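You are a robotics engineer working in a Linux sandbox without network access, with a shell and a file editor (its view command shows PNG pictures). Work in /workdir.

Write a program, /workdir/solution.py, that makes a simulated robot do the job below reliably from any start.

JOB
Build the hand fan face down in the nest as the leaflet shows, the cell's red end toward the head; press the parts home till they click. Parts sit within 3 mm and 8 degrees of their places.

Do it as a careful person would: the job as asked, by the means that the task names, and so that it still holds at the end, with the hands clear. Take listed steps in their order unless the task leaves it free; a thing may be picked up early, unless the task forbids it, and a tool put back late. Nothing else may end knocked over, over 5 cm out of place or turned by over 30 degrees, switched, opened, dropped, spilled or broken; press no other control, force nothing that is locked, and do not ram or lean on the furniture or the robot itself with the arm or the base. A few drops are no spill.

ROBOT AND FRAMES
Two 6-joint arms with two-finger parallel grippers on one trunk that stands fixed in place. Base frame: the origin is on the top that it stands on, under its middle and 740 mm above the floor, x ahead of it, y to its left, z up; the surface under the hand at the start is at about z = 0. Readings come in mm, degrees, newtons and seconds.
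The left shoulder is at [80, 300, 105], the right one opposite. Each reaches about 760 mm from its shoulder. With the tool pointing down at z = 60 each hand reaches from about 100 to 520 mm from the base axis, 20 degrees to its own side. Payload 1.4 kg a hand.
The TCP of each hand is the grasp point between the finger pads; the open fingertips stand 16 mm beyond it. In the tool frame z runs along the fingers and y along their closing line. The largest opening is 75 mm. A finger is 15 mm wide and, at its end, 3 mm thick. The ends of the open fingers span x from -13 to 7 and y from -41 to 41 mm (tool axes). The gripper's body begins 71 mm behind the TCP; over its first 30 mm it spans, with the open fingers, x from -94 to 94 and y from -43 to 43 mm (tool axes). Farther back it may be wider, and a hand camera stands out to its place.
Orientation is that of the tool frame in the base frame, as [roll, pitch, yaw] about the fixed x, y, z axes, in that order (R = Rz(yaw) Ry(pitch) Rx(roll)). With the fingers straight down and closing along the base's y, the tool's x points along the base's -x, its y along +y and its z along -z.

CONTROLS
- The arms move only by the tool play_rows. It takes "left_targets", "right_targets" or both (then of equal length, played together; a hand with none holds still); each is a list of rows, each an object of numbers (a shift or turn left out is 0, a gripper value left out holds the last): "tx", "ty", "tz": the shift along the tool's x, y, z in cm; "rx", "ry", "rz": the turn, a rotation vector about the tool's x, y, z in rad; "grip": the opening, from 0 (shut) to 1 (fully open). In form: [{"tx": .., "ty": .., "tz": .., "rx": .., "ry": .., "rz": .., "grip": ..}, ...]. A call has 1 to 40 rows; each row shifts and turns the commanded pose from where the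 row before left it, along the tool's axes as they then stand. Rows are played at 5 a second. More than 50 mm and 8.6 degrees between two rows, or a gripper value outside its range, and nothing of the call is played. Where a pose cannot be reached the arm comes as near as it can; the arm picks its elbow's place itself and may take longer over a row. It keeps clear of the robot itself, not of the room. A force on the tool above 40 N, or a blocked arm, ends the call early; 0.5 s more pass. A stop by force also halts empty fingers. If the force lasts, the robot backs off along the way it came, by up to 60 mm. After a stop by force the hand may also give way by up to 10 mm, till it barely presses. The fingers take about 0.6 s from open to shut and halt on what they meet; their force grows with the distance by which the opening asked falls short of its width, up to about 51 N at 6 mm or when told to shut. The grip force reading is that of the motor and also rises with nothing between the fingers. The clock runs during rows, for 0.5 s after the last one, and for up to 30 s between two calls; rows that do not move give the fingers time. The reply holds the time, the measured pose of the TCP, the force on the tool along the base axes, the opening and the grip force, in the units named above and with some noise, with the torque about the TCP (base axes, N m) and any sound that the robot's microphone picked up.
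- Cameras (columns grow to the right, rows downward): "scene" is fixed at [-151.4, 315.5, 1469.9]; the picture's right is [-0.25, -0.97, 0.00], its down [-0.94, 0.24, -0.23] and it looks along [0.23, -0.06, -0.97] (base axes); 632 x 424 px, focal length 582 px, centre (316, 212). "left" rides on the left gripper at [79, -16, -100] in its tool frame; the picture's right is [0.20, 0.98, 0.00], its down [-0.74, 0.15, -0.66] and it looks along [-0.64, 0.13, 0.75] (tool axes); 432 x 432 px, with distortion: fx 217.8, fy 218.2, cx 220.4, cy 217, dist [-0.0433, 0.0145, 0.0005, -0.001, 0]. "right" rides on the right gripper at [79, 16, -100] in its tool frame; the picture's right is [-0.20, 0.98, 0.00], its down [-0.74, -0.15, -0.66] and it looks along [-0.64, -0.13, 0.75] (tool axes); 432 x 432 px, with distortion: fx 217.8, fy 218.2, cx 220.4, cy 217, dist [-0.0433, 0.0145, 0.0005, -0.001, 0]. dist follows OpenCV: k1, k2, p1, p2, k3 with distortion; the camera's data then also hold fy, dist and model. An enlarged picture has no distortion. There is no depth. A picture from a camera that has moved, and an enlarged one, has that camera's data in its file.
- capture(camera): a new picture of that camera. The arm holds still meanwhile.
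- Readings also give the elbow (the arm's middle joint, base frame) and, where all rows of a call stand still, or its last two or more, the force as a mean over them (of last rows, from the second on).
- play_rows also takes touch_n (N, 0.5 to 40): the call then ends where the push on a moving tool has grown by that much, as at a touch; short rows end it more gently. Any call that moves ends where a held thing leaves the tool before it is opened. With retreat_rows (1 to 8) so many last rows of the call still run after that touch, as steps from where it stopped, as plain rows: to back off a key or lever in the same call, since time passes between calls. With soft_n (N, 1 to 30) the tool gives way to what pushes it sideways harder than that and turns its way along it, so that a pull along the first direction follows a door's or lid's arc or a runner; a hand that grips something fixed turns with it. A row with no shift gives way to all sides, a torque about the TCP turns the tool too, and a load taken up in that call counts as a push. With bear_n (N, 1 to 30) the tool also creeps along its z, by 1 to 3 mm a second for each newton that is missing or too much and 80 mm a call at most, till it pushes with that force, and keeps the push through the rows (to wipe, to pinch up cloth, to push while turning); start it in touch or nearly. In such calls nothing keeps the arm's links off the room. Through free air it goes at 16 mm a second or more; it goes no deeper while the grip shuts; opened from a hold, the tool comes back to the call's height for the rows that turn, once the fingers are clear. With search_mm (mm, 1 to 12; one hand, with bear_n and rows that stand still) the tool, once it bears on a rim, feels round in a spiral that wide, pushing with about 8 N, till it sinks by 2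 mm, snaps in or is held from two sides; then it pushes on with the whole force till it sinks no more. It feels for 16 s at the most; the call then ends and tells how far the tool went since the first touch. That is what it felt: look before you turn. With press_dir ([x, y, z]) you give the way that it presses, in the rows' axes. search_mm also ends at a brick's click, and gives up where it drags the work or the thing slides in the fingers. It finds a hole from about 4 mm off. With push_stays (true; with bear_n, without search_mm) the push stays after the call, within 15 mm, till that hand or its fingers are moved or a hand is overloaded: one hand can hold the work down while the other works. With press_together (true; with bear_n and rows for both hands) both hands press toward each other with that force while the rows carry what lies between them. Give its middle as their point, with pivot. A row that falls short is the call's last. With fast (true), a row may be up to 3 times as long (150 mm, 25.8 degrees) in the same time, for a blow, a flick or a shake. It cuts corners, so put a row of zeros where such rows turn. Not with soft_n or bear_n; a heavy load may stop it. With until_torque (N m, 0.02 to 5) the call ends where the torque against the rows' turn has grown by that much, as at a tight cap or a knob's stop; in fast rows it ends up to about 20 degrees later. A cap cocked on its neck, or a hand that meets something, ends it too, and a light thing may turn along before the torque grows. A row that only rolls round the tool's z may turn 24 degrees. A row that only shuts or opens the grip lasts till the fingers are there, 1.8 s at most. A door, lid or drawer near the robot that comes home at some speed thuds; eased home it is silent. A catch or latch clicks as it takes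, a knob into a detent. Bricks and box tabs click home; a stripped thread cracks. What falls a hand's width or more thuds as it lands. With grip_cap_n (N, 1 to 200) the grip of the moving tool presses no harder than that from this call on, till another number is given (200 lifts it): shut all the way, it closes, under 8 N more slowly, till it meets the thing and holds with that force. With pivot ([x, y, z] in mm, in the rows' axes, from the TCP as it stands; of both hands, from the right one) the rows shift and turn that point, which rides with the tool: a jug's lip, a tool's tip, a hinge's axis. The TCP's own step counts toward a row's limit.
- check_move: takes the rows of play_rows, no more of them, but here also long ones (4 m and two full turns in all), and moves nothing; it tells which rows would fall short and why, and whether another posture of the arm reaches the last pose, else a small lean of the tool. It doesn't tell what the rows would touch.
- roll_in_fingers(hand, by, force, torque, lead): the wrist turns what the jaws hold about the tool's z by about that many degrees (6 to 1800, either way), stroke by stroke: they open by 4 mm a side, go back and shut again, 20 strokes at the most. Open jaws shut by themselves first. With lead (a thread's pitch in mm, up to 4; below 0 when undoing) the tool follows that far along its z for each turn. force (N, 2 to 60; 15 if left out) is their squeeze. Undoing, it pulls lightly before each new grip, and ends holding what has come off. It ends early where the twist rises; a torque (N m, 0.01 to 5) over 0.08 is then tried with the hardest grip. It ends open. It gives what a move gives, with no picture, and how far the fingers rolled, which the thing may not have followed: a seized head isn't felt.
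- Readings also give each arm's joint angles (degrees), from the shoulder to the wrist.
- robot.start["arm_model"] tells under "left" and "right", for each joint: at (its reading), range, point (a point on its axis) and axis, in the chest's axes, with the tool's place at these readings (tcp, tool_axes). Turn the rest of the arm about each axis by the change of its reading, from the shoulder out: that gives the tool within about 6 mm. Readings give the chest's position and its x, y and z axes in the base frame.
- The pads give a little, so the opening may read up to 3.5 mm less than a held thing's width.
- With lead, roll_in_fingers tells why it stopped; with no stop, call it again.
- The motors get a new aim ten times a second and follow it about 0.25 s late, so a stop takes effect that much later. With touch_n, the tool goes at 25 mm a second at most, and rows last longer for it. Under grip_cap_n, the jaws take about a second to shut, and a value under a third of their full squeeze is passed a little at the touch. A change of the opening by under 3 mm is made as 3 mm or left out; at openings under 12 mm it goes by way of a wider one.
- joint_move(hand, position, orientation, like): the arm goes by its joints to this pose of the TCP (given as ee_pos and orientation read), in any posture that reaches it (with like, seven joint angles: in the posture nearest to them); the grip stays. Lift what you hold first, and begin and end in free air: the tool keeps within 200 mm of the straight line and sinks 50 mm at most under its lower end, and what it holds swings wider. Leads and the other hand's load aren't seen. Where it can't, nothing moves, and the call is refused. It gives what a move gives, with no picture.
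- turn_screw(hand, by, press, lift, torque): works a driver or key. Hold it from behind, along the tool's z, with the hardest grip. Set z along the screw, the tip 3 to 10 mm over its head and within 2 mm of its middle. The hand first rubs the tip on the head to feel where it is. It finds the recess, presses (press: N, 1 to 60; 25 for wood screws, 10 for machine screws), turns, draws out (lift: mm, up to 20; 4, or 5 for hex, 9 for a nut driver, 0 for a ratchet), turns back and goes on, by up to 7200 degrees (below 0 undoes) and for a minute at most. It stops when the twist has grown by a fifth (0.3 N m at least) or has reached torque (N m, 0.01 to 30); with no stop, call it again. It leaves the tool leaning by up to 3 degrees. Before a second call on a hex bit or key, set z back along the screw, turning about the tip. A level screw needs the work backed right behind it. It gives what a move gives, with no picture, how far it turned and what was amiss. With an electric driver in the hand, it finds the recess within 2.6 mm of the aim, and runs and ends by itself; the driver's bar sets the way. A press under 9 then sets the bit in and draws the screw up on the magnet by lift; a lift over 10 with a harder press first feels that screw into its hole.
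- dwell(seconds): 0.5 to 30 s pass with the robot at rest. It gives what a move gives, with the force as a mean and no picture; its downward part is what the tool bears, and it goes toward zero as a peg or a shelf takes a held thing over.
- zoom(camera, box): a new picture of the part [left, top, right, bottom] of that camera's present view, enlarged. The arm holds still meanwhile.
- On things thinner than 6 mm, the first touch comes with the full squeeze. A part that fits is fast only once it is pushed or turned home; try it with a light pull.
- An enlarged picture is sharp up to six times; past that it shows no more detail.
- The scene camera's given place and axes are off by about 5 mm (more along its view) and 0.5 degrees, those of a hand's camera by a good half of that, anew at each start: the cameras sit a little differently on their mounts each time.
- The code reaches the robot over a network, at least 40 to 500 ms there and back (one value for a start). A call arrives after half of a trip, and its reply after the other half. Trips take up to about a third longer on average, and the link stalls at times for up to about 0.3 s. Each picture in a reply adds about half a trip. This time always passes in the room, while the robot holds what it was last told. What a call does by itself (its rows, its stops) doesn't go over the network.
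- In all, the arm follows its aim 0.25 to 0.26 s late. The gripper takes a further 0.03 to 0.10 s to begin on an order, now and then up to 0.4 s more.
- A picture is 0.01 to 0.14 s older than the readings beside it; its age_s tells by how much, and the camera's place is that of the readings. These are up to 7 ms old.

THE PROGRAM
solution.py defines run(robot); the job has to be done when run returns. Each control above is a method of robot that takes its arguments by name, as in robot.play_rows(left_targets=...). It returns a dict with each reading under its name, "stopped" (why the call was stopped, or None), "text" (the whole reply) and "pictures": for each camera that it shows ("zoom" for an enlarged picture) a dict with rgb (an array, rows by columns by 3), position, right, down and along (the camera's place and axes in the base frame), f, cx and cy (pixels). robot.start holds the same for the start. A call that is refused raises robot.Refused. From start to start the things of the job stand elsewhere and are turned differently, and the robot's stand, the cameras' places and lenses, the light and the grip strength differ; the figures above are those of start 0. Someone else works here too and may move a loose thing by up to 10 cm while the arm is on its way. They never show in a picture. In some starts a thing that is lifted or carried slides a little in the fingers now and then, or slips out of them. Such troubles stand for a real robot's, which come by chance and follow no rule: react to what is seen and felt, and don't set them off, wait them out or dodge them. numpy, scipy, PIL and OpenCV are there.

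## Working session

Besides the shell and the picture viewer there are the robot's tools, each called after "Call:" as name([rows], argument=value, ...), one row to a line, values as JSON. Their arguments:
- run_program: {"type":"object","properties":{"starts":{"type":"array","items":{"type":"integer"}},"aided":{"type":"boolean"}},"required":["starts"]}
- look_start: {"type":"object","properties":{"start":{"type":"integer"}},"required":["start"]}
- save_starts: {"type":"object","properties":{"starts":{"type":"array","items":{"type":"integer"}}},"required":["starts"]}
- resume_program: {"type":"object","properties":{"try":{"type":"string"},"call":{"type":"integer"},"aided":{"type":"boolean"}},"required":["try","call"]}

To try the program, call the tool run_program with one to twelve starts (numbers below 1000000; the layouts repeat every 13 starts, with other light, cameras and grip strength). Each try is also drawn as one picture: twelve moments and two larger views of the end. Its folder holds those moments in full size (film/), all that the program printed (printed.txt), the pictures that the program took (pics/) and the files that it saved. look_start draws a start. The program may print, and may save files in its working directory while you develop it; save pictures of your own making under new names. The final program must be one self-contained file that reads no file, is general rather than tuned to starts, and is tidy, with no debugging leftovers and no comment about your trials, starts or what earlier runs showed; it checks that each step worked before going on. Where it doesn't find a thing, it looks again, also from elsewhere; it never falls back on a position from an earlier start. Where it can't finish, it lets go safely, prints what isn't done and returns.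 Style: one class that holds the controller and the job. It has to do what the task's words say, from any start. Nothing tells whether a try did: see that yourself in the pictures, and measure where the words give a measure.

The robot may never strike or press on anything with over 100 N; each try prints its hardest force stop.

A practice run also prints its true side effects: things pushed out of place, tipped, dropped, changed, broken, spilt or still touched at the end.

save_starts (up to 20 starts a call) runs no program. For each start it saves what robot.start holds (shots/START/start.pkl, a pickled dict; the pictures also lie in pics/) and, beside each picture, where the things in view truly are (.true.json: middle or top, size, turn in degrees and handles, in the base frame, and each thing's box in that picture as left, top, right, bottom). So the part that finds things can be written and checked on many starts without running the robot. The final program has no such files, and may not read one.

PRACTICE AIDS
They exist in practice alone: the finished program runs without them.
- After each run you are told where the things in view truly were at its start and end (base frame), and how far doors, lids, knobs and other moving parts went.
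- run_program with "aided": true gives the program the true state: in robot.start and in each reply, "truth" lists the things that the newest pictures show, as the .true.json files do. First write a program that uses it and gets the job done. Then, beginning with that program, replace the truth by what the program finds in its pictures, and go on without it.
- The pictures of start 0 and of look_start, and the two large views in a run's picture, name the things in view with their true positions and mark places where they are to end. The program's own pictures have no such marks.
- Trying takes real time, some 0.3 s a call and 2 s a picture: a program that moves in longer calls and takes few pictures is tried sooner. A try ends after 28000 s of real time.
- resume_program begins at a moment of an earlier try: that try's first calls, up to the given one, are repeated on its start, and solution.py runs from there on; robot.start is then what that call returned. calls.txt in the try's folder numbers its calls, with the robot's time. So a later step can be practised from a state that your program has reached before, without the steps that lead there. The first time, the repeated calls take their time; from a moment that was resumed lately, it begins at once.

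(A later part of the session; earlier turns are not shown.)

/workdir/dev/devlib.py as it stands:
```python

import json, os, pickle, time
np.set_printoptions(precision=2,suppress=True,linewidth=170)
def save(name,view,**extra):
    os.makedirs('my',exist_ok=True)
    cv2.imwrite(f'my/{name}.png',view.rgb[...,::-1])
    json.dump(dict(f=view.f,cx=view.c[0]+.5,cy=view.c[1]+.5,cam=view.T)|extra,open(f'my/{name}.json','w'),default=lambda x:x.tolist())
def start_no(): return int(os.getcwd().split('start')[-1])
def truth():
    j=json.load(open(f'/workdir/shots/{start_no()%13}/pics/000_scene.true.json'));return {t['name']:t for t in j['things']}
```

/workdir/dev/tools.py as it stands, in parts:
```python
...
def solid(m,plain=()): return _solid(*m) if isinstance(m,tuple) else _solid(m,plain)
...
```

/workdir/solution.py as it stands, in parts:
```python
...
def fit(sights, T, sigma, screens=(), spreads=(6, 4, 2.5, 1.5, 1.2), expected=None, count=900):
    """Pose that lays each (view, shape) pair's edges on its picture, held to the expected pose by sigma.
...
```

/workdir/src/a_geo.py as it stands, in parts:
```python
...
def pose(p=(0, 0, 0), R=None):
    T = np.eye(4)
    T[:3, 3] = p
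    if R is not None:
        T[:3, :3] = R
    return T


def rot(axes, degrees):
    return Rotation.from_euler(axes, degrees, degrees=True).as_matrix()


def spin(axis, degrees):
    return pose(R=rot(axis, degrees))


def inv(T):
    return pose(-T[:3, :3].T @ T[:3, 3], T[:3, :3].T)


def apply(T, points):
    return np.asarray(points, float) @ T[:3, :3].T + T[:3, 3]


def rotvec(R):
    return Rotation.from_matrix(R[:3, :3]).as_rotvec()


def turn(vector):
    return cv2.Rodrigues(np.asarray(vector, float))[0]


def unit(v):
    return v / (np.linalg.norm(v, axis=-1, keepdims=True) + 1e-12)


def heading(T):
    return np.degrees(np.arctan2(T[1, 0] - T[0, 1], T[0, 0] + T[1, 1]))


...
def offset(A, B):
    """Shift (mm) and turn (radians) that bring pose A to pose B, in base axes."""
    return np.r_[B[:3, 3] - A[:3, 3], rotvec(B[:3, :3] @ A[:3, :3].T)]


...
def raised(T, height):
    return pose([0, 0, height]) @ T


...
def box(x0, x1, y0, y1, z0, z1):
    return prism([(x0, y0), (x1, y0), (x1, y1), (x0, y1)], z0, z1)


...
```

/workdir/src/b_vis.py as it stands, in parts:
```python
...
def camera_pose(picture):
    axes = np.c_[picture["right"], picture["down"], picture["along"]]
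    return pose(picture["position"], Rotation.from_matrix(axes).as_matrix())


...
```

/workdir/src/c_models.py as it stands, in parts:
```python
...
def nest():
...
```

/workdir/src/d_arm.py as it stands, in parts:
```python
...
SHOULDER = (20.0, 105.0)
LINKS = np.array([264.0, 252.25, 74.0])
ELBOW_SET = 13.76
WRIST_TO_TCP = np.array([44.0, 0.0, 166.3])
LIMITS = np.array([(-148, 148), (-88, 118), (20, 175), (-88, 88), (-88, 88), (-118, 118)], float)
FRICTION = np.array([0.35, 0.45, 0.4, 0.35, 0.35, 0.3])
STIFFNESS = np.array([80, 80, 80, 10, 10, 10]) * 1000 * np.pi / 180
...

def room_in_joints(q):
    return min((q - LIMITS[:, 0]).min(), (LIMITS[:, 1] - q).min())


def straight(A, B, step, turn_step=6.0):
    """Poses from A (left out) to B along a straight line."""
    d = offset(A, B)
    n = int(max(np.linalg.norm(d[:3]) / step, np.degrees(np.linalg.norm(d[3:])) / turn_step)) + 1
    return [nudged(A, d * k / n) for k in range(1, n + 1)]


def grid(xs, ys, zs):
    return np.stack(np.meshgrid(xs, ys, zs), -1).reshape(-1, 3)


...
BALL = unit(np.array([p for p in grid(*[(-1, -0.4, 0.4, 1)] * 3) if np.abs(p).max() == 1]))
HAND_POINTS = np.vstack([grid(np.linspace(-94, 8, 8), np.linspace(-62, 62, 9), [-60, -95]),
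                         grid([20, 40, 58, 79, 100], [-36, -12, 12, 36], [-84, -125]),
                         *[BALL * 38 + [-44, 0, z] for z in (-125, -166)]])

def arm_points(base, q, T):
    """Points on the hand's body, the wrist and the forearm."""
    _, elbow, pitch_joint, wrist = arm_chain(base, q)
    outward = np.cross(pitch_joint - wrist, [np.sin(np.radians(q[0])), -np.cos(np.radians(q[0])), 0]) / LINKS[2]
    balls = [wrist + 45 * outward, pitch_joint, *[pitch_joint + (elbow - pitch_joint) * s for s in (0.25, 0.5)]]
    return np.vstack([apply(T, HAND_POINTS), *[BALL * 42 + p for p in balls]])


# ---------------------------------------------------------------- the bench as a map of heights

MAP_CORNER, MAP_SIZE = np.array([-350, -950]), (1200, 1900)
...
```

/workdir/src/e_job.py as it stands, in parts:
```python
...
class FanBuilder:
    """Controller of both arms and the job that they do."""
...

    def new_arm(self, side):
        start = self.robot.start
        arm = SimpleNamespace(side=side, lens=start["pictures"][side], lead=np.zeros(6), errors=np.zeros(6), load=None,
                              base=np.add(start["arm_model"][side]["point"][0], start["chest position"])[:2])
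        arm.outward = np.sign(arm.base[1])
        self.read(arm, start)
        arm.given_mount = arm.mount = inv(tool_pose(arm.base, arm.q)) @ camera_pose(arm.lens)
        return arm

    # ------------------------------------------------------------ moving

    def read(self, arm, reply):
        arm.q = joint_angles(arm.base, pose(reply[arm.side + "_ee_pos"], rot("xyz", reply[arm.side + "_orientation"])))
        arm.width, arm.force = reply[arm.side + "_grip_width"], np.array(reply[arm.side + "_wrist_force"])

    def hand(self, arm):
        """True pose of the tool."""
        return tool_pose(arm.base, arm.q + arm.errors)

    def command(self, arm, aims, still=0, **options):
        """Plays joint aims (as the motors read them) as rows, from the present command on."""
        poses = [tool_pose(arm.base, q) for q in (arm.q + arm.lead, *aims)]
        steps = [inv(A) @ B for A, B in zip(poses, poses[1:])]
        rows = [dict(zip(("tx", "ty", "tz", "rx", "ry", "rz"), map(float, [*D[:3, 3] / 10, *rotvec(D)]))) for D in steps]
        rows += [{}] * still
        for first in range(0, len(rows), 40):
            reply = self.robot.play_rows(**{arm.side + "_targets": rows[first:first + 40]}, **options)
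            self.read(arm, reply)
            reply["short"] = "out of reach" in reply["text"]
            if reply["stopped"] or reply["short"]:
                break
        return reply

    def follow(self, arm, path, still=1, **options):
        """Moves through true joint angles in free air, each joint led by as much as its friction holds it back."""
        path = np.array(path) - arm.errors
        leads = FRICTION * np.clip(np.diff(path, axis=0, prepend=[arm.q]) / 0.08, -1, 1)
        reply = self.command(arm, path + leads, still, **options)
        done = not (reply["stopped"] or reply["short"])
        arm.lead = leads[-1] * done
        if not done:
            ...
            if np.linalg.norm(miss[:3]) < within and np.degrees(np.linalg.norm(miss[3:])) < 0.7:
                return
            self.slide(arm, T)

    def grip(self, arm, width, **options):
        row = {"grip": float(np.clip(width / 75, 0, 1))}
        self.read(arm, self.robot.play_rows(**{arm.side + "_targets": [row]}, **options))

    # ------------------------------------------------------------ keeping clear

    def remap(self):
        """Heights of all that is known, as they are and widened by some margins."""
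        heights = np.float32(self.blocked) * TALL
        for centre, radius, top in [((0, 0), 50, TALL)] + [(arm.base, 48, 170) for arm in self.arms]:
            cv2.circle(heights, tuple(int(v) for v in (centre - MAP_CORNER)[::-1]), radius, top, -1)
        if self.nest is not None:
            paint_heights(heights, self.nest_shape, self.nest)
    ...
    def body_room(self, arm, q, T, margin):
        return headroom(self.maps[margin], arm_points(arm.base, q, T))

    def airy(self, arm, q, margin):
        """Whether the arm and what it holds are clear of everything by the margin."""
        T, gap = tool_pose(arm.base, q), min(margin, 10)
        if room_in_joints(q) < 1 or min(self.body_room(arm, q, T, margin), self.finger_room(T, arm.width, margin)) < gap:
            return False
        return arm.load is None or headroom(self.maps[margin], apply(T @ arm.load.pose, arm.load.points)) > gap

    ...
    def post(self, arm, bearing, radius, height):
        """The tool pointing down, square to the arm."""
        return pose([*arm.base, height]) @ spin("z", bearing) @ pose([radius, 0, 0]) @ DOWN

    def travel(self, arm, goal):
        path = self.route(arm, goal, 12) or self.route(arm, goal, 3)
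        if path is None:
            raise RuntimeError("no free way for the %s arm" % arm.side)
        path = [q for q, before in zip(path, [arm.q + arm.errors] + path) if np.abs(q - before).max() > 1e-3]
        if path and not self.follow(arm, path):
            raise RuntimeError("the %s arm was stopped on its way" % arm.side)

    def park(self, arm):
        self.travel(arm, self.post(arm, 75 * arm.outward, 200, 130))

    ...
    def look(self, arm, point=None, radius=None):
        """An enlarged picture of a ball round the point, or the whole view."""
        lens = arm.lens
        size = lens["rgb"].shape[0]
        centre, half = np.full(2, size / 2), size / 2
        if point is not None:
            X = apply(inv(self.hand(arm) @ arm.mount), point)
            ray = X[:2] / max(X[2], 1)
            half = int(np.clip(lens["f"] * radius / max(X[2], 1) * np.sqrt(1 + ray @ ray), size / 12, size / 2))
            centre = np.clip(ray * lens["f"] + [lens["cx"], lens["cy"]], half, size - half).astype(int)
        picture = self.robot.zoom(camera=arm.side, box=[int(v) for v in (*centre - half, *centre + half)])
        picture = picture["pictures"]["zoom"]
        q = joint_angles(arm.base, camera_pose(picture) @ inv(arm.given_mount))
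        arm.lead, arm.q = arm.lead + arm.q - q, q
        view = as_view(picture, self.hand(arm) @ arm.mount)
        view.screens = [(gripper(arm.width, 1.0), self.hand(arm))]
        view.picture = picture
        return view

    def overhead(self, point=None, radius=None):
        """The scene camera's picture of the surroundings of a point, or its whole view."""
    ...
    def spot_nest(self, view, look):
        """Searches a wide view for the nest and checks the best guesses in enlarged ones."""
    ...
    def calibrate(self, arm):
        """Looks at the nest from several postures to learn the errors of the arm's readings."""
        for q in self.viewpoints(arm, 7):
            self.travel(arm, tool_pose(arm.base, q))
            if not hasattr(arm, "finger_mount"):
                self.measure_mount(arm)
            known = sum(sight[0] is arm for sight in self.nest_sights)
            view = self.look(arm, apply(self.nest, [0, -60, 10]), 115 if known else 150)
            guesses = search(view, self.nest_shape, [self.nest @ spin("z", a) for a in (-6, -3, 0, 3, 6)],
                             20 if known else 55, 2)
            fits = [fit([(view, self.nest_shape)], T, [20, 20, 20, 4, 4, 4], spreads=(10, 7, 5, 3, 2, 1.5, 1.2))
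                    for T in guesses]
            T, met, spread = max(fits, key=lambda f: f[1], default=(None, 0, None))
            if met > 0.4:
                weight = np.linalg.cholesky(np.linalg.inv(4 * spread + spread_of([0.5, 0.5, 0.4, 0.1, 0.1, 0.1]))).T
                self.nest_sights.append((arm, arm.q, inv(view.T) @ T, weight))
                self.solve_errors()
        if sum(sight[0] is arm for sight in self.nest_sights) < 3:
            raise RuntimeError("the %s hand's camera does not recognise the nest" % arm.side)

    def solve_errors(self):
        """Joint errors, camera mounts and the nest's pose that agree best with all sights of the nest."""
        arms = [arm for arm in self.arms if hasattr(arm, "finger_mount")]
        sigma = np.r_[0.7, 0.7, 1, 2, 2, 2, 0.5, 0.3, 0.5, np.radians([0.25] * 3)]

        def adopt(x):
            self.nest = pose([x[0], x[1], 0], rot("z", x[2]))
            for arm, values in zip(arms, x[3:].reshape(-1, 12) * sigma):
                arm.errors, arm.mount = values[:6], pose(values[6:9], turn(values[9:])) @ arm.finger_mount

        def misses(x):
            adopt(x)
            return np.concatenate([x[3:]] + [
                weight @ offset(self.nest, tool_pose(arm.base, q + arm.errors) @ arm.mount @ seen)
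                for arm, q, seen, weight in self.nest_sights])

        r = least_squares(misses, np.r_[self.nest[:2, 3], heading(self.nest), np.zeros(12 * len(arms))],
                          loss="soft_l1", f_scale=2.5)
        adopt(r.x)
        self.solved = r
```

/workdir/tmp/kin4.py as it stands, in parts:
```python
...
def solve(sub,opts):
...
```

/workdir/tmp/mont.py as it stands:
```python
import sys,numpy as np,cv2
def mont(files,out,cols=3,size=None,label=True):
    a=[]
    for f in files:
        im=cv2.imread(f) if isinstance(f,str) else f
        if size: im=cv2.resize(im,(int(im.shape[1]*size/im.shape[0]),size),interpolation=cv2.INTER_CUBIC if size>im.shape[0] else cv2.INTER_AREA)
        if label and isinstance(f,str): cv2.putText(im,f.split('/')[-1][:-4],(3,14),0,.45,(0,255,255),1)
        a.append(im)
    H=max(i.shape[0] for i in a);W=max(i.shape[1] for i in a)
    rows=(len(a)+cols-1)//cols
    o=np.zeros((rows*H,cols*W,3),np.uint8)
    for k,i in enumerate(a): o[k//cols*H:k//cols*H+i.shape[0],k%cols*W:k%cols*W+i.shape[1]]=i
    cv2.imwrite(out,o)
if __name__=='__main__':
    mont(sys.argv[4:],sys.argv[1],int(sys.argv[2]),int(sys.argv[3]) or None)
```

```bash
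cd /workdir
python3 - <<'E'
s=open('src/d_arm.py').read()
a=s.index('FRICTION =');b=s.index('def room_in_joints')
s=s[:a]+'''FRICTION = np.array([0.21, 0.55, 0.5, 0.31, 0.41, 0.37])
BACKLASH = np.array([0.15, 0, 0, 0.05, 0.05, 0])
STIFFNESS = np.array([80, 80, 80, 10, 10, 10]) * 1000 * (np.pi / 180) ** 2
DOWN = pose(R=np.diag([-1.0, 1.0, -1.0]))


def arm_chain(stand, q):
    """Shoulder, elbow, wrist pitch joint and wrist centre of an arm on its stand, for the joint angles q."""
    pitch = np.radians([q[1], q[1] + q[2] - ELBOW_SET, q[1] + q[2] + q[3]])
    out = np.cumsum([SHOULDER[0], *LINKS * np.sin(pitch)])
    up = np.cumsum([SHOULDER[1], *LINKS * np.cos(pitch)])
    return apply(stand, np.array([out * np.cos(np.radians(q[0])), out * np.sin(np.radians(q[0])), up]).T)


def tool_pose(stand, q):
    a = np.radians(q)
    R = stand[:3, :3] @ turn([0, 0, a[0]]) @ turn([0, a[1:4].sum(), 0]) @ turn([a[4], 0, 0]) @ turn([0, 0, a[5]])
    return pose(arm_chain(stand, q)[-1] + R @ WRIST_TO_TCP, R)


def joint_angles(stand, T):
    """Joint angles for a tool pose; out of reach they leave LIMITS."""
    T = inv(stand) @ T
    x, y, z = T[:3, 3] - T[:3, :3] @ WRIST_TO_TCP
    swing = np.arctan2(y, x)
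    M = turn([0, 0, -swing]) @ T[:3, :3]
    pitch = np.arctan2(M[0, 2], M[2, 2]) % (2 * np.pi)
    out, up = np.hypot(x, y) - SHOULDER[0] - LINKS[2] * np.sin(pitch), z - SHOULDER[1] - LINKS[2] * np.cos(pitch)
    a, b = LINKS[:2]
    bend = np.arccos(min(max((out ** 2 + up ** 2 - a ** 2 - b ** 2) / (2 * a * b), -1), 1))
    shoulder = np.arctan2(out, up) - np.arctan2(b * np.sin(bend), a + b * np.cos(bend))
    elbow = bend + np.radians(ELBOW_SET)
    return np.degrees([swing, shoulder, elbow, pitch - shoulder - elbow, -np.arcsin(min(max(M[1, 2], -1), 1)),
                       np.arctan2(M[1, 0], M[1, 1])])


def jacobian(stand, q, point):
    """How a point that rides with the tool moves for a degree of each joint."""
    local = apply(inv(tool_pose(stand, q)), point)
    return np.array([apply(tool_pose(stand, q + d), local) - point for d in np.eye(6) / 100]).T * 100


'''+s[b:]
a=s.index('def arm_points');b=s.index('# ---------------------------------------------------------------- the bench')
s=s[:a]+'''def arm_points(stand, q, T):
    """Points on the hand's body, the wrist and the forearm."""
    shoulder, elbow, pitch_joint, wrist = arm_chain(stand, q)
    outward = np.cross(pitch_joint - wrist, [np.sin(np.radians(q[0])), -np.cos(np.radians(q[0])), 0]) / LINKS[2]
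    balls = [wrist + 45 * outward, pitch_joint, *[pitch_joint + (elbow - pitch_joint) * s for s in (0.25, 0.5)]]
    return np.vstack([apply(T, HAND_POINTS), *[BALL * 42 + p for p in balls]])


'''+s[b:]
s=s.replace("shoulder, elbow, pitch_joint, wrist = arm_chain","_, elbow, pitch_joint, wrist = arm_chain")
open('src/d_arm.py','w').write(s)

s=open('src/e_job.py').read()
a=s.index('    def new_arm');b=s.index('    # ------------------------------------------------------------ keeping clear')
s=s[:a]+'''    def new_arm(self, side):
        start = self.robot.start
        base = np.add(start["arm_model"][side]["point"][0], start["chest position"])[:2]
        arm = SimpleNamespace(side=side, base=base, outward=np.sign(base[1]), lens=start["pictures"][side], load=None,
                              lead=np.zeros(6), play=np.zeros(6), errors=np.zeros(6), finger_mount=None)
        arm.given_stand = arm.stand = pose([*base, 0])
        self.read(arm, start)
        arm.given_mount = arm.mount = inv(tool_pose(arm.stand, arm.q)) @ camera_pose(arm.lens)
        return arm

    # ------------------------------------------------------------ moving

    def read(self, arm, reply):
        T = pose(reply[arm.side + "_ee_pos"], rot("xyz", reply[arm.side + "_orientation"]))
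        arm.q, arm.width = joint_angles(arm.given_stand, T), reply[arm.side + "_grip_width"]
        arm.force = np.array(reply[arm.side + "_wrist_force"])

    def joints(self, arm):
        """True joint angles."""
        return arm.q + arm.play + arm.errors

    def hand(self, arm):
        """True pose of the tool."""
        return tool_pose(arm.stand, self.joints(arm))

    def command(self, arm, aims, still=0):
        """Plays joint aims (as the motors read them) as rows. The present aim lies arm.lead ahead of the reading."""
        poses = [tool_pose(arm.given_stand, q) for q in (arm.q + arm.lead, *aims)]
        steps = [np.r_[D[:3, 3] / 10, rotvec(D)].tolist() for A, B in zip(poses, poses[1:]) for D in [inv(A) @ B]]
        rows = [dict(zip(("tx", "ty", "tz", "rx", "ry", "rz"), step)) for step in steps] + [{}] * still
        for first in range(0, len(rows), 40):
            reply = self.robot.play_rows(**{arm.side + "_targets": rows[first:first + 40]})
            self.read(arm, reply)
            self.reply = reply
            if reply["stopped"] or "out of reach" in reply["text"]:
                print("STOP", reply["stopped"], reply["text"].split("\\n")[:3])
                arm.lead = np.zeros(6)
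                return False
        arm.lead = aims[-1] - arm.q
        return True

    def follow(self, arm, path):
        """Moves through true joint angles in free air, each joint led by as much as its friction holds it back."""
        aims, lead, before = [], np.zeros(6), self.joints(arm)
        for q in path:
            step, before = q - before, q
            lead = np.clip(lead + step * 8, -FRICTION, FRICTION)
            arm.play = np.where(np.abs(step) > 0.02, -BACKLASH * np.sign(step), arm.play)
            aims.append(q - arm.errors - arm.play + lead)
        done = self.command(arm, aims, still=1)
        arm.lead = lead * done
        return done

    def slide(self, arm, T, step=20):
        return self.follow(arm, [joint_angles(arm.stand, P) for P in straight(self.hand(arm), T, step)])

    def settle(self, arm, T, point=(0, 0, 16), within=(0.6, 0.3, 0.3), tries=8):
        """Brings a point of the tool to where it is at T, using only the three joints that move it most finely."""
        fine = [1, 3, 4]
        for _ in range(tries):
            q, now = self.joints(arm), apply(self.hand(arm), point)
            J = jacobian(arm.stand, q, now)[:, fine]
            step = np.linalg.solve(J, apply(T, point) - now)
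            step *= np.abs(step) * np.linalg.norm(J, axis=0) > within
            if not step.any():
                return True
            aim = np.zeros(6)
            aim[fine] = 0.85 * step
            lead = FRICTION * np.sign(aim)
            self.command(arm, [arm.q + aim + lead], still=1)
            arm.lead = lead
        return False

    def grip(self, arm, width):
        self.read(arm, self.robot.play_rows(**{arm.side + "_targets": [{"grip": float(np.clip(width / 75, 0, 1))}]}))

'''+s[b:]
s=s.replace("arm_points(arm.base","arm_points(arm.stand").replace("tool_pose(arm.base","tool_pose(arm.stand").replace("joint_angles(arm.base","joint_angles(arm.stand")
s=s.replace("q = joint_angles(arm.stand, camera_pose(picture) @ inv(arm.given_mount))","q = joint_angles(arm.given_stand, camera_pose(picture) @ inv(arm.given_mount))")
s=s.replace("[arm.q + arm.errors] + path","[self.joints(arm)] + path")
s=s.replace('if not hasattr(arm, "finger_mount"):','if arm.finger_mount is None:').replace('if hasattr(arm, "finger_mount")]','if arm.finger_mount is not None]')
s=s.replace("self.nest_sights.append((arm, arm.q, inv","self.nest_sights.append((arm, arm.q + arm.play, inv")
s=s.replace("sigma = np.r_[0.7, 0.7, 1, 2, 2, 2, 0.5, 0.3, 0.5, np.radians([0.25] * 3)]","sigma = np.r_[0.7, 0.7, 1, 2, 2, 2, 0.7, 0.4, 0.7, np.radians([0.25] * 3), 2, 2, 3, 0.7, 0.7]")
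s=s.replace("reshape(-1, 12) * sigma","reshape(len(arms), -1) * sigma").replace("np.zeros(12 * len(arms))","np.zeros(len(sigma) * len(arms))")
s=s.replace("pose(values[6:9], turn(values[9:])) @ arm.finger_mount","pose(values[6:9], turn(values[9:12])) @ arm.finger_mount\n                arm.stand = arm.given_stand @ pose(values[12:15], rot(\"xy\", values[15:]))")
s=s.replace("        view.picture = picture\n","")
open('src/e_job.py','w').write(s)
E
cat > tmp/t4_body.py <<'E'
SHORT={'front housing':'housing','ceramic cooler tile':'tile','round grille':'grille','copper heat sink':'sink','small motor':'motor','small rotor':'rotor','bare frame':'frame','driver board':'board','banded cell':'cell','cell clamp':'clamp','wire loop':'loop','open back shell':'shell','trim ring':'ring','parts pallet':'pallet'}
def run(robot):
    J=FanBuilder(robot);J.remap();t0=time.time()
    for A in J.arms:
        J.slide(A,J.post(A,0,200,130),30);J.park(A)
    v=J.overhead();save('scene',v)
    J.nest=J.spot_nest(v,J.overhead);N0=J.nest
    far=apply(J.nest,grid([-50,50],[-165,45],[0]))[:,0].max()+40
    J.blocked[int(far-MAP_CORNER[0]):]=True;J.remap()
    for A in sorted(J.arms,key=lambda A:np.linalg.norm(A.base-J.nest[:2,3])):
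        J.calibrate(A);J.park(A)
        print(A.side,'errors',A.errors,'mount',offset(A.finger_mount,A.mount)*[1,1,1,57,57,57],'stand',offset(A.given_stand,A.stand)*[1,1,1,57,57,57],'nest',J.nest[:2,3],heading(J.nest))
    print('resid',J.solved.fun[34:].reshape(-1,6).std(0),'t',time.time()-t0)
    pickle.dump(dict(sights=[(a.side,q,T,w) for a,q,T,w in J.nest_sights],arms={a.side:(a.stand,a.errors,a.mount,a.finger_mount,a.given_mount) for a in J.arms},nest=J.nest,N0=N0),open('cal.pk','wb'))
    for A in J.arms:
        for k,b in enumerate(range(100,-120,-30)):
            try:J.travel(A,J.post(A,b*A.outward,170,150));save(f'sweep_{A.side}{k}',J.look(A),hand=J.hand(A),w=A.width)
            except RuntimeError as e:print(e,b)
        J.park(A)
    tr=truth();J.blocked[:]=False
    J.blocked[int(440-MAP_CORNER[0]):]=True
    for n,t in tr.items():
        if n in SHORT:
            J.places[n]=pose([*t['centre'][:2],0],rot('z',t['yaw']));a,b=np.array(t['size'][:2])/2;J.shapes[n]=solid([box(-a,a,-b,b,0,t['foot_top_z'][1])])
    J.remap();rng=np.random.default_rng(0)
    targets=[]
    for n,t in tr.items():
        if n not in SHORT: continue
        k=SHORT[n];T=J.places[n]@pose([0,0,t['centre'][2]])
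        if k=='shell': targets+=[(k+'a',apply(T,[0,50,8]),50,6),(k+'b',apply(T,[0,-45,-8]),50,4),(k+'c',apply(T,[0,0,0]),95,3)]
        elif k=='pallet': targets+=[(k,T[:3,3],85,4),('tile',apply(T,[-50,0,8]),22,3),('loop',apply(T,[50,0,8]),27,3)]
    for A in J.arms:
        for k,P,rad,cnt in sorted(targets,key=lambda t:np.arctan2(*(t[1][:2]-A.base)[::-1])):
            if min(J.arms,key=lambda B:np.linalg.norm(B.base-P[:2])) is not A: continue
            C=[];bearing=np.degrees(np.arctan2(*(P[:2]-A.base)[::-1]))
            for i in range(4000):
                R=spin('z',bearing)@DOWN@spin('xy',rng.uniform(-32,32,2))@spin('z',rng.uniform(-105,105))
                ray=unit(np.r_[rng.uniform(-.45,.45),rng.uniform(-.5,.05),1]);T=R.copy();T[:3,3]=P-apply(R@A.mount,ray*max(145,rad*2.4))
                q=joint_angles(A.stand,T)
                if T[2,3]>50 and room_in_joints(q)>4 and J.airy(A,q,20) and np.linalg.norm(T[:2,3]-A.base)>190: C.append((T,unit((T@A.mount)[:3,3]-P)))
            if not C: print('no view',k);continue
            D=np.array([c[1] for c in C]);ch=[D[:,2].argmax()]
            while len(ch)<cnt: ch.append(np.linalg.norm(D[:,None]-D[ch],axis=2).min(1).argmax())
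            for i,c in enumerate(ch):
                try: J.travel(A,C[c][0])
                except RuntimeError as e: print(k,e);continue
                save(f'{k}{i}',J.look(A,P,rad),hand=J.hand(A),w=A.width,q=A.q,side=A.side)
        J.park(A)
    A=min(J.arms,key=lambda A:np.linalg.norm(A.base-J.nest[:2,3]));out=[];cmd=J.command;cnt=[0]
    def counted(*a,**k): cnt[0]+=1;return cmd(*a,**k)
    J.command=counted
    for i in range(10):
        G=J.nest@pose([*rng.uniform(-9,9,2),70])@spin('z',90+rng.uniform(-60,60))@DOWN
        J.travel(A,raised(G,15));J.slide(A,G,5);e=offset(G,J.hand(A))[:3];cnt[0]=0
        ok=J.settle(A,G,(0,0,0));n=cnt[0];e2=offset(G,J.hand(A))[:3];q=J.joints(A);q[1]+=1.2;J.follow(A,[q])
        out.append(np.r_[e,n,e2,offset(tool_pose(A.stand,q),J.hand(A))[:3]])
    print(np.array(out));J.park(A)
    print('t',time.time()-t0)
E
cat dev/devlib.py tmp/t4_body.py > dev/t4.py && ./mk dev/t4.py
```

```text
built
```

Call:
run_program(starts=[8,1])

```text
start 8: the program crashed; ended at 218 s after 112 calls; force stops 0; side effects: none; picture: runs/016_start8/film.png
truly, at the start (base frame, mm): front housing middle [97.0, 91.0, 13.0], turned -4.0 degrees; ceramic cooler tile middle [245.0, 384.0, 16.0], turned -100.0 degrees; round grille middle [255.0, -115.0, 6.0], turned 69.0 degrees; copper heat sink middle [421.0, 420.0, 5.0], turned -37.0 degrees; small motor middle [368.0, 389.0, 8.0], turned -45.0 degrees; bare frame middle [357.0, 277.0, 9.0], turned -161.0 degrees; driver board middle [237.0, 335.0, 19.0], turned -100.0 degrees; cell clamp middle [155.0, 180.0, 6.0], turned 83.0 degrees; wire loop middle [227.0, 286.0, 16.0], turned -100.0 degrees; open back shell middle [296.0, 45.0, 17.0], turned -25.0 degrees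; trim ring middle [345.0, -123.0, 5.0], turned -17.0 degrees; parts pallet middle [237.0, 335.0, 8.0], turned -100.0 degrees; hand fan leaflet middle [573.0, 178.0, 133.0], turned -90.0 degrees; carton of trim rings middle [599.0, -345.0, 55.0], turned -88.0 degrees; carton of rotors middle [593.0, -155.0, 85.0], turned -89.0 degrees; carton of back shells middle [599.0, 505.0, 70.0], turned -91.0 degrees
truly, at the end (base frame, mm): front housing middle [97.0, 91.0, 13.0], turned -4.0 degrees; ceramic cooler tile middle [245.0, 384.0, 16.0], turned -100.0 degrees; round grille middle [255.0, -115.0, 6.0], turned 69.0 degrees; copper heat sink middle [421.0, 420.0, 5.0], turned -37.0 degrees; small motor middle [368.0, 389.0, 8.0], turned -45.0 degrees; small rotor middle [259.0, 463.0, 8.0], turned -82.0 degrees; bare frame middle [357.0, 277.0, 9.0], turned -161.0 degrees; driver board middle [237.0, 335.0, 19.0], turned -100.0 degrees; banded cell middle [137.0, 369.0, 9.0], turned -79.0 degrees; cell clamp middle [155.0, 180.0, 6.0], turned 83.0 degrees; wire loop middle [227.0, 286.0, 16.0], turned -100.0 degrees; open back shell middle [296.0, 45.0, 17.0], turned -25.0 degrees; trim ring middle [345.0, -123.0, 5.0], turned -17.0 degrees; parts pallet middle [237.0, 335.0, 8.0], turned -100.0 degrees
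nest guess [334.82 180.04   5.08] -90.1750198849343 0.7447825065645834
mount left [-0.96  0.11 -2.71 -0.   -0.   -0.01] 0.6589689703560019
left errors [-0.01 -0.08 -0.44 -0.    1.55 -0.1 ] mount [-0.22  0.06 -1.4   0.09 -0.04  0.04] stand [-0.   -0.   -4.61  0.49 -0.61  0.  ] nest [332.21 169.43] -90.49611870647507
mount right [-1.1  -0.05 -1.56  0.   -0.    0.  ] 0.5914317115840481
right errors [-0.6   0.05  0.2   1.38  0.08 -1.39] mount [ 0.3  -0.14 -1.49 -0.07 -0.17 -0.03] stand [ 0.43 -1.74 -1.22 -0.78 -0.56 -0.  ] nest [331.69 171.33] -90.54601282380723
resid [1.09 1.13 0.76 1.04 0.65 0.4 ] t 89.6294436454773
no free way for the left arm -80
no free way for the left arm -110
no free way for the right arm -80
no free way for the right arm -110
no view shellb
Traceback (most recent call last):
  File "solution.py", line 849, in run
    J.travel(A,raised(G,15));J.slide(A,G,5);e=offset(G,J.hand(A))[:3];cnt[0]=0
    ~~~~~~~~^^^^^^^^^^^^^^^^
  File "solution.py", line 651, in travel
    raise RuntimeError("no free way for the %s arm" % arm.side)
RuntimeError: no free way for the left arm

start 1: the program crashed; ended at 35 s after 25 calls; force stops 0; side effects: none; picture: runs/016_start1/film.png
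truly, at the start (base frame, mm): front housing middle [273.0, 90.0, 13.0], turned 67.0 degrees; ceramic cooler tile middle [145.0, 71.0, 16.0], turned -98.0 degrees; round grille middle [126.0, -474.0, 6.0], turned -7.0 degrees; copper heat sink middle [19.0, -120.0, 5.0], turned -89.0 degrees; small motor middle [401.0, -26.0, 8.0], turned 152.0 degrees; small rotor middle [121.0, 194.0, 8.0], turned -113.0 degrees; bare frame middle [264.0, -62.0, 9.0], turned -177.0 degrees; driver board middle [138.0, 22.0, 19.0], turned -98.0 degrees; banded cell middle [403.0, -300.0, 9.0], turned 166.0 degrees; cell clamp middle [205.0, -106.0, 6.0], turned 104.0 degrees; wire loop middle [130.0, -28.0, 16.0], turned -98.0 degrees; open back shell middle [324.0, -346.0, 17.0], turned -13.0 degrees; trim ring middle [236.0, -511.0, 5.0], turned 38.0 degrees; carton of front housings middle [543.0, 345.0, 55.0], turned -92.0 degrees; carton of back shells middle [549.0, 155.0, 70.0], turned -91.0 degrees; hand fan leaflet middle [564.0, -159.0, 133.0], turned -90.0 degrees
truly, at the end (base frame, mm): front housing middle [273.0, 90.0, 13.0], turned 67.0 degrees; ceramic cooler tile middle [145.0, 71.0, 16.0], turned -98.0 degrees; round grille middle [126.0, -474.0, 6.0], turned -7.0 degrees; copper heat sink middle [19.0, -120.0, 5.0], turned -89.0 degrees; small motor middle [401.0, -26.0, 8.0], turned 152.0 degrees; small rotor middle [121.0, 194.0, 8.0], turned -113.0 degrees; bare frame middle [264.0, -62.0, 9.0], turned -177.0 degrees; driver board middle [138.0, 22.0, 19.0], turned -98.0 degrees; banded cell middle [403.0, -300.0, 9.0], turned 166.0 degrees; cell clamp middle [205.0, -106.0, 6.0], turned 104.0 degrees; wire loop middle [130.0, -28.0, 16.0], turned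 -98.0 degrees; open back shell middle [324.0, -346.0, 17.0], turned -13.0 degrees; trim ring middle [236.0, -511.0, 5.0], turned 38.0 degrees; parts pallet middle [138.0, 22.0, 8.0], turned -98.0 degrees; hand fan leaflet middle [564.0, -159.0, 133.0], turned -90.0 degrees; carton of back shells middle [549.0, 155.0, 70.0], turned -91.0 degrees
nest guess [ 287.56 -187.03    8.76] -89.73108990107825 0.7659401930113501
mount right [-0.94  1.02 -1.54  0.   -0.    0.  ] 0.6440327971108858
Traceback (most recent call last):
  File "solution.py", line 806, in run
    J.calibrate(A);J.park(A)
                   ~~~~~~^^^
  File "solution.py", line 657, in park
    self.travel(arm, self.post(arm, 75 * arm.outward, 200, 130))
    ~~~~~~~~~~~^^^^^^^^^^^^^^^^^^^^^^^^^^^^^^^^^^^^^^^^^^^^^^^^^
  File "solution.py", line 651, in travel
    raise RuntimeError("no free way for the %s arm" % arm.side)
RuntimeError: no free way for the right arm
```

```bash
cd /workdir && R=runs/016_start8/my; python3 tmp/mont.py tmp/a.png 5 380 $R/shella?.png $R/shellc?.png $R/tile[12].png $R/loop[12].png $R/pallet[12].png
```

```text
(no output)
```

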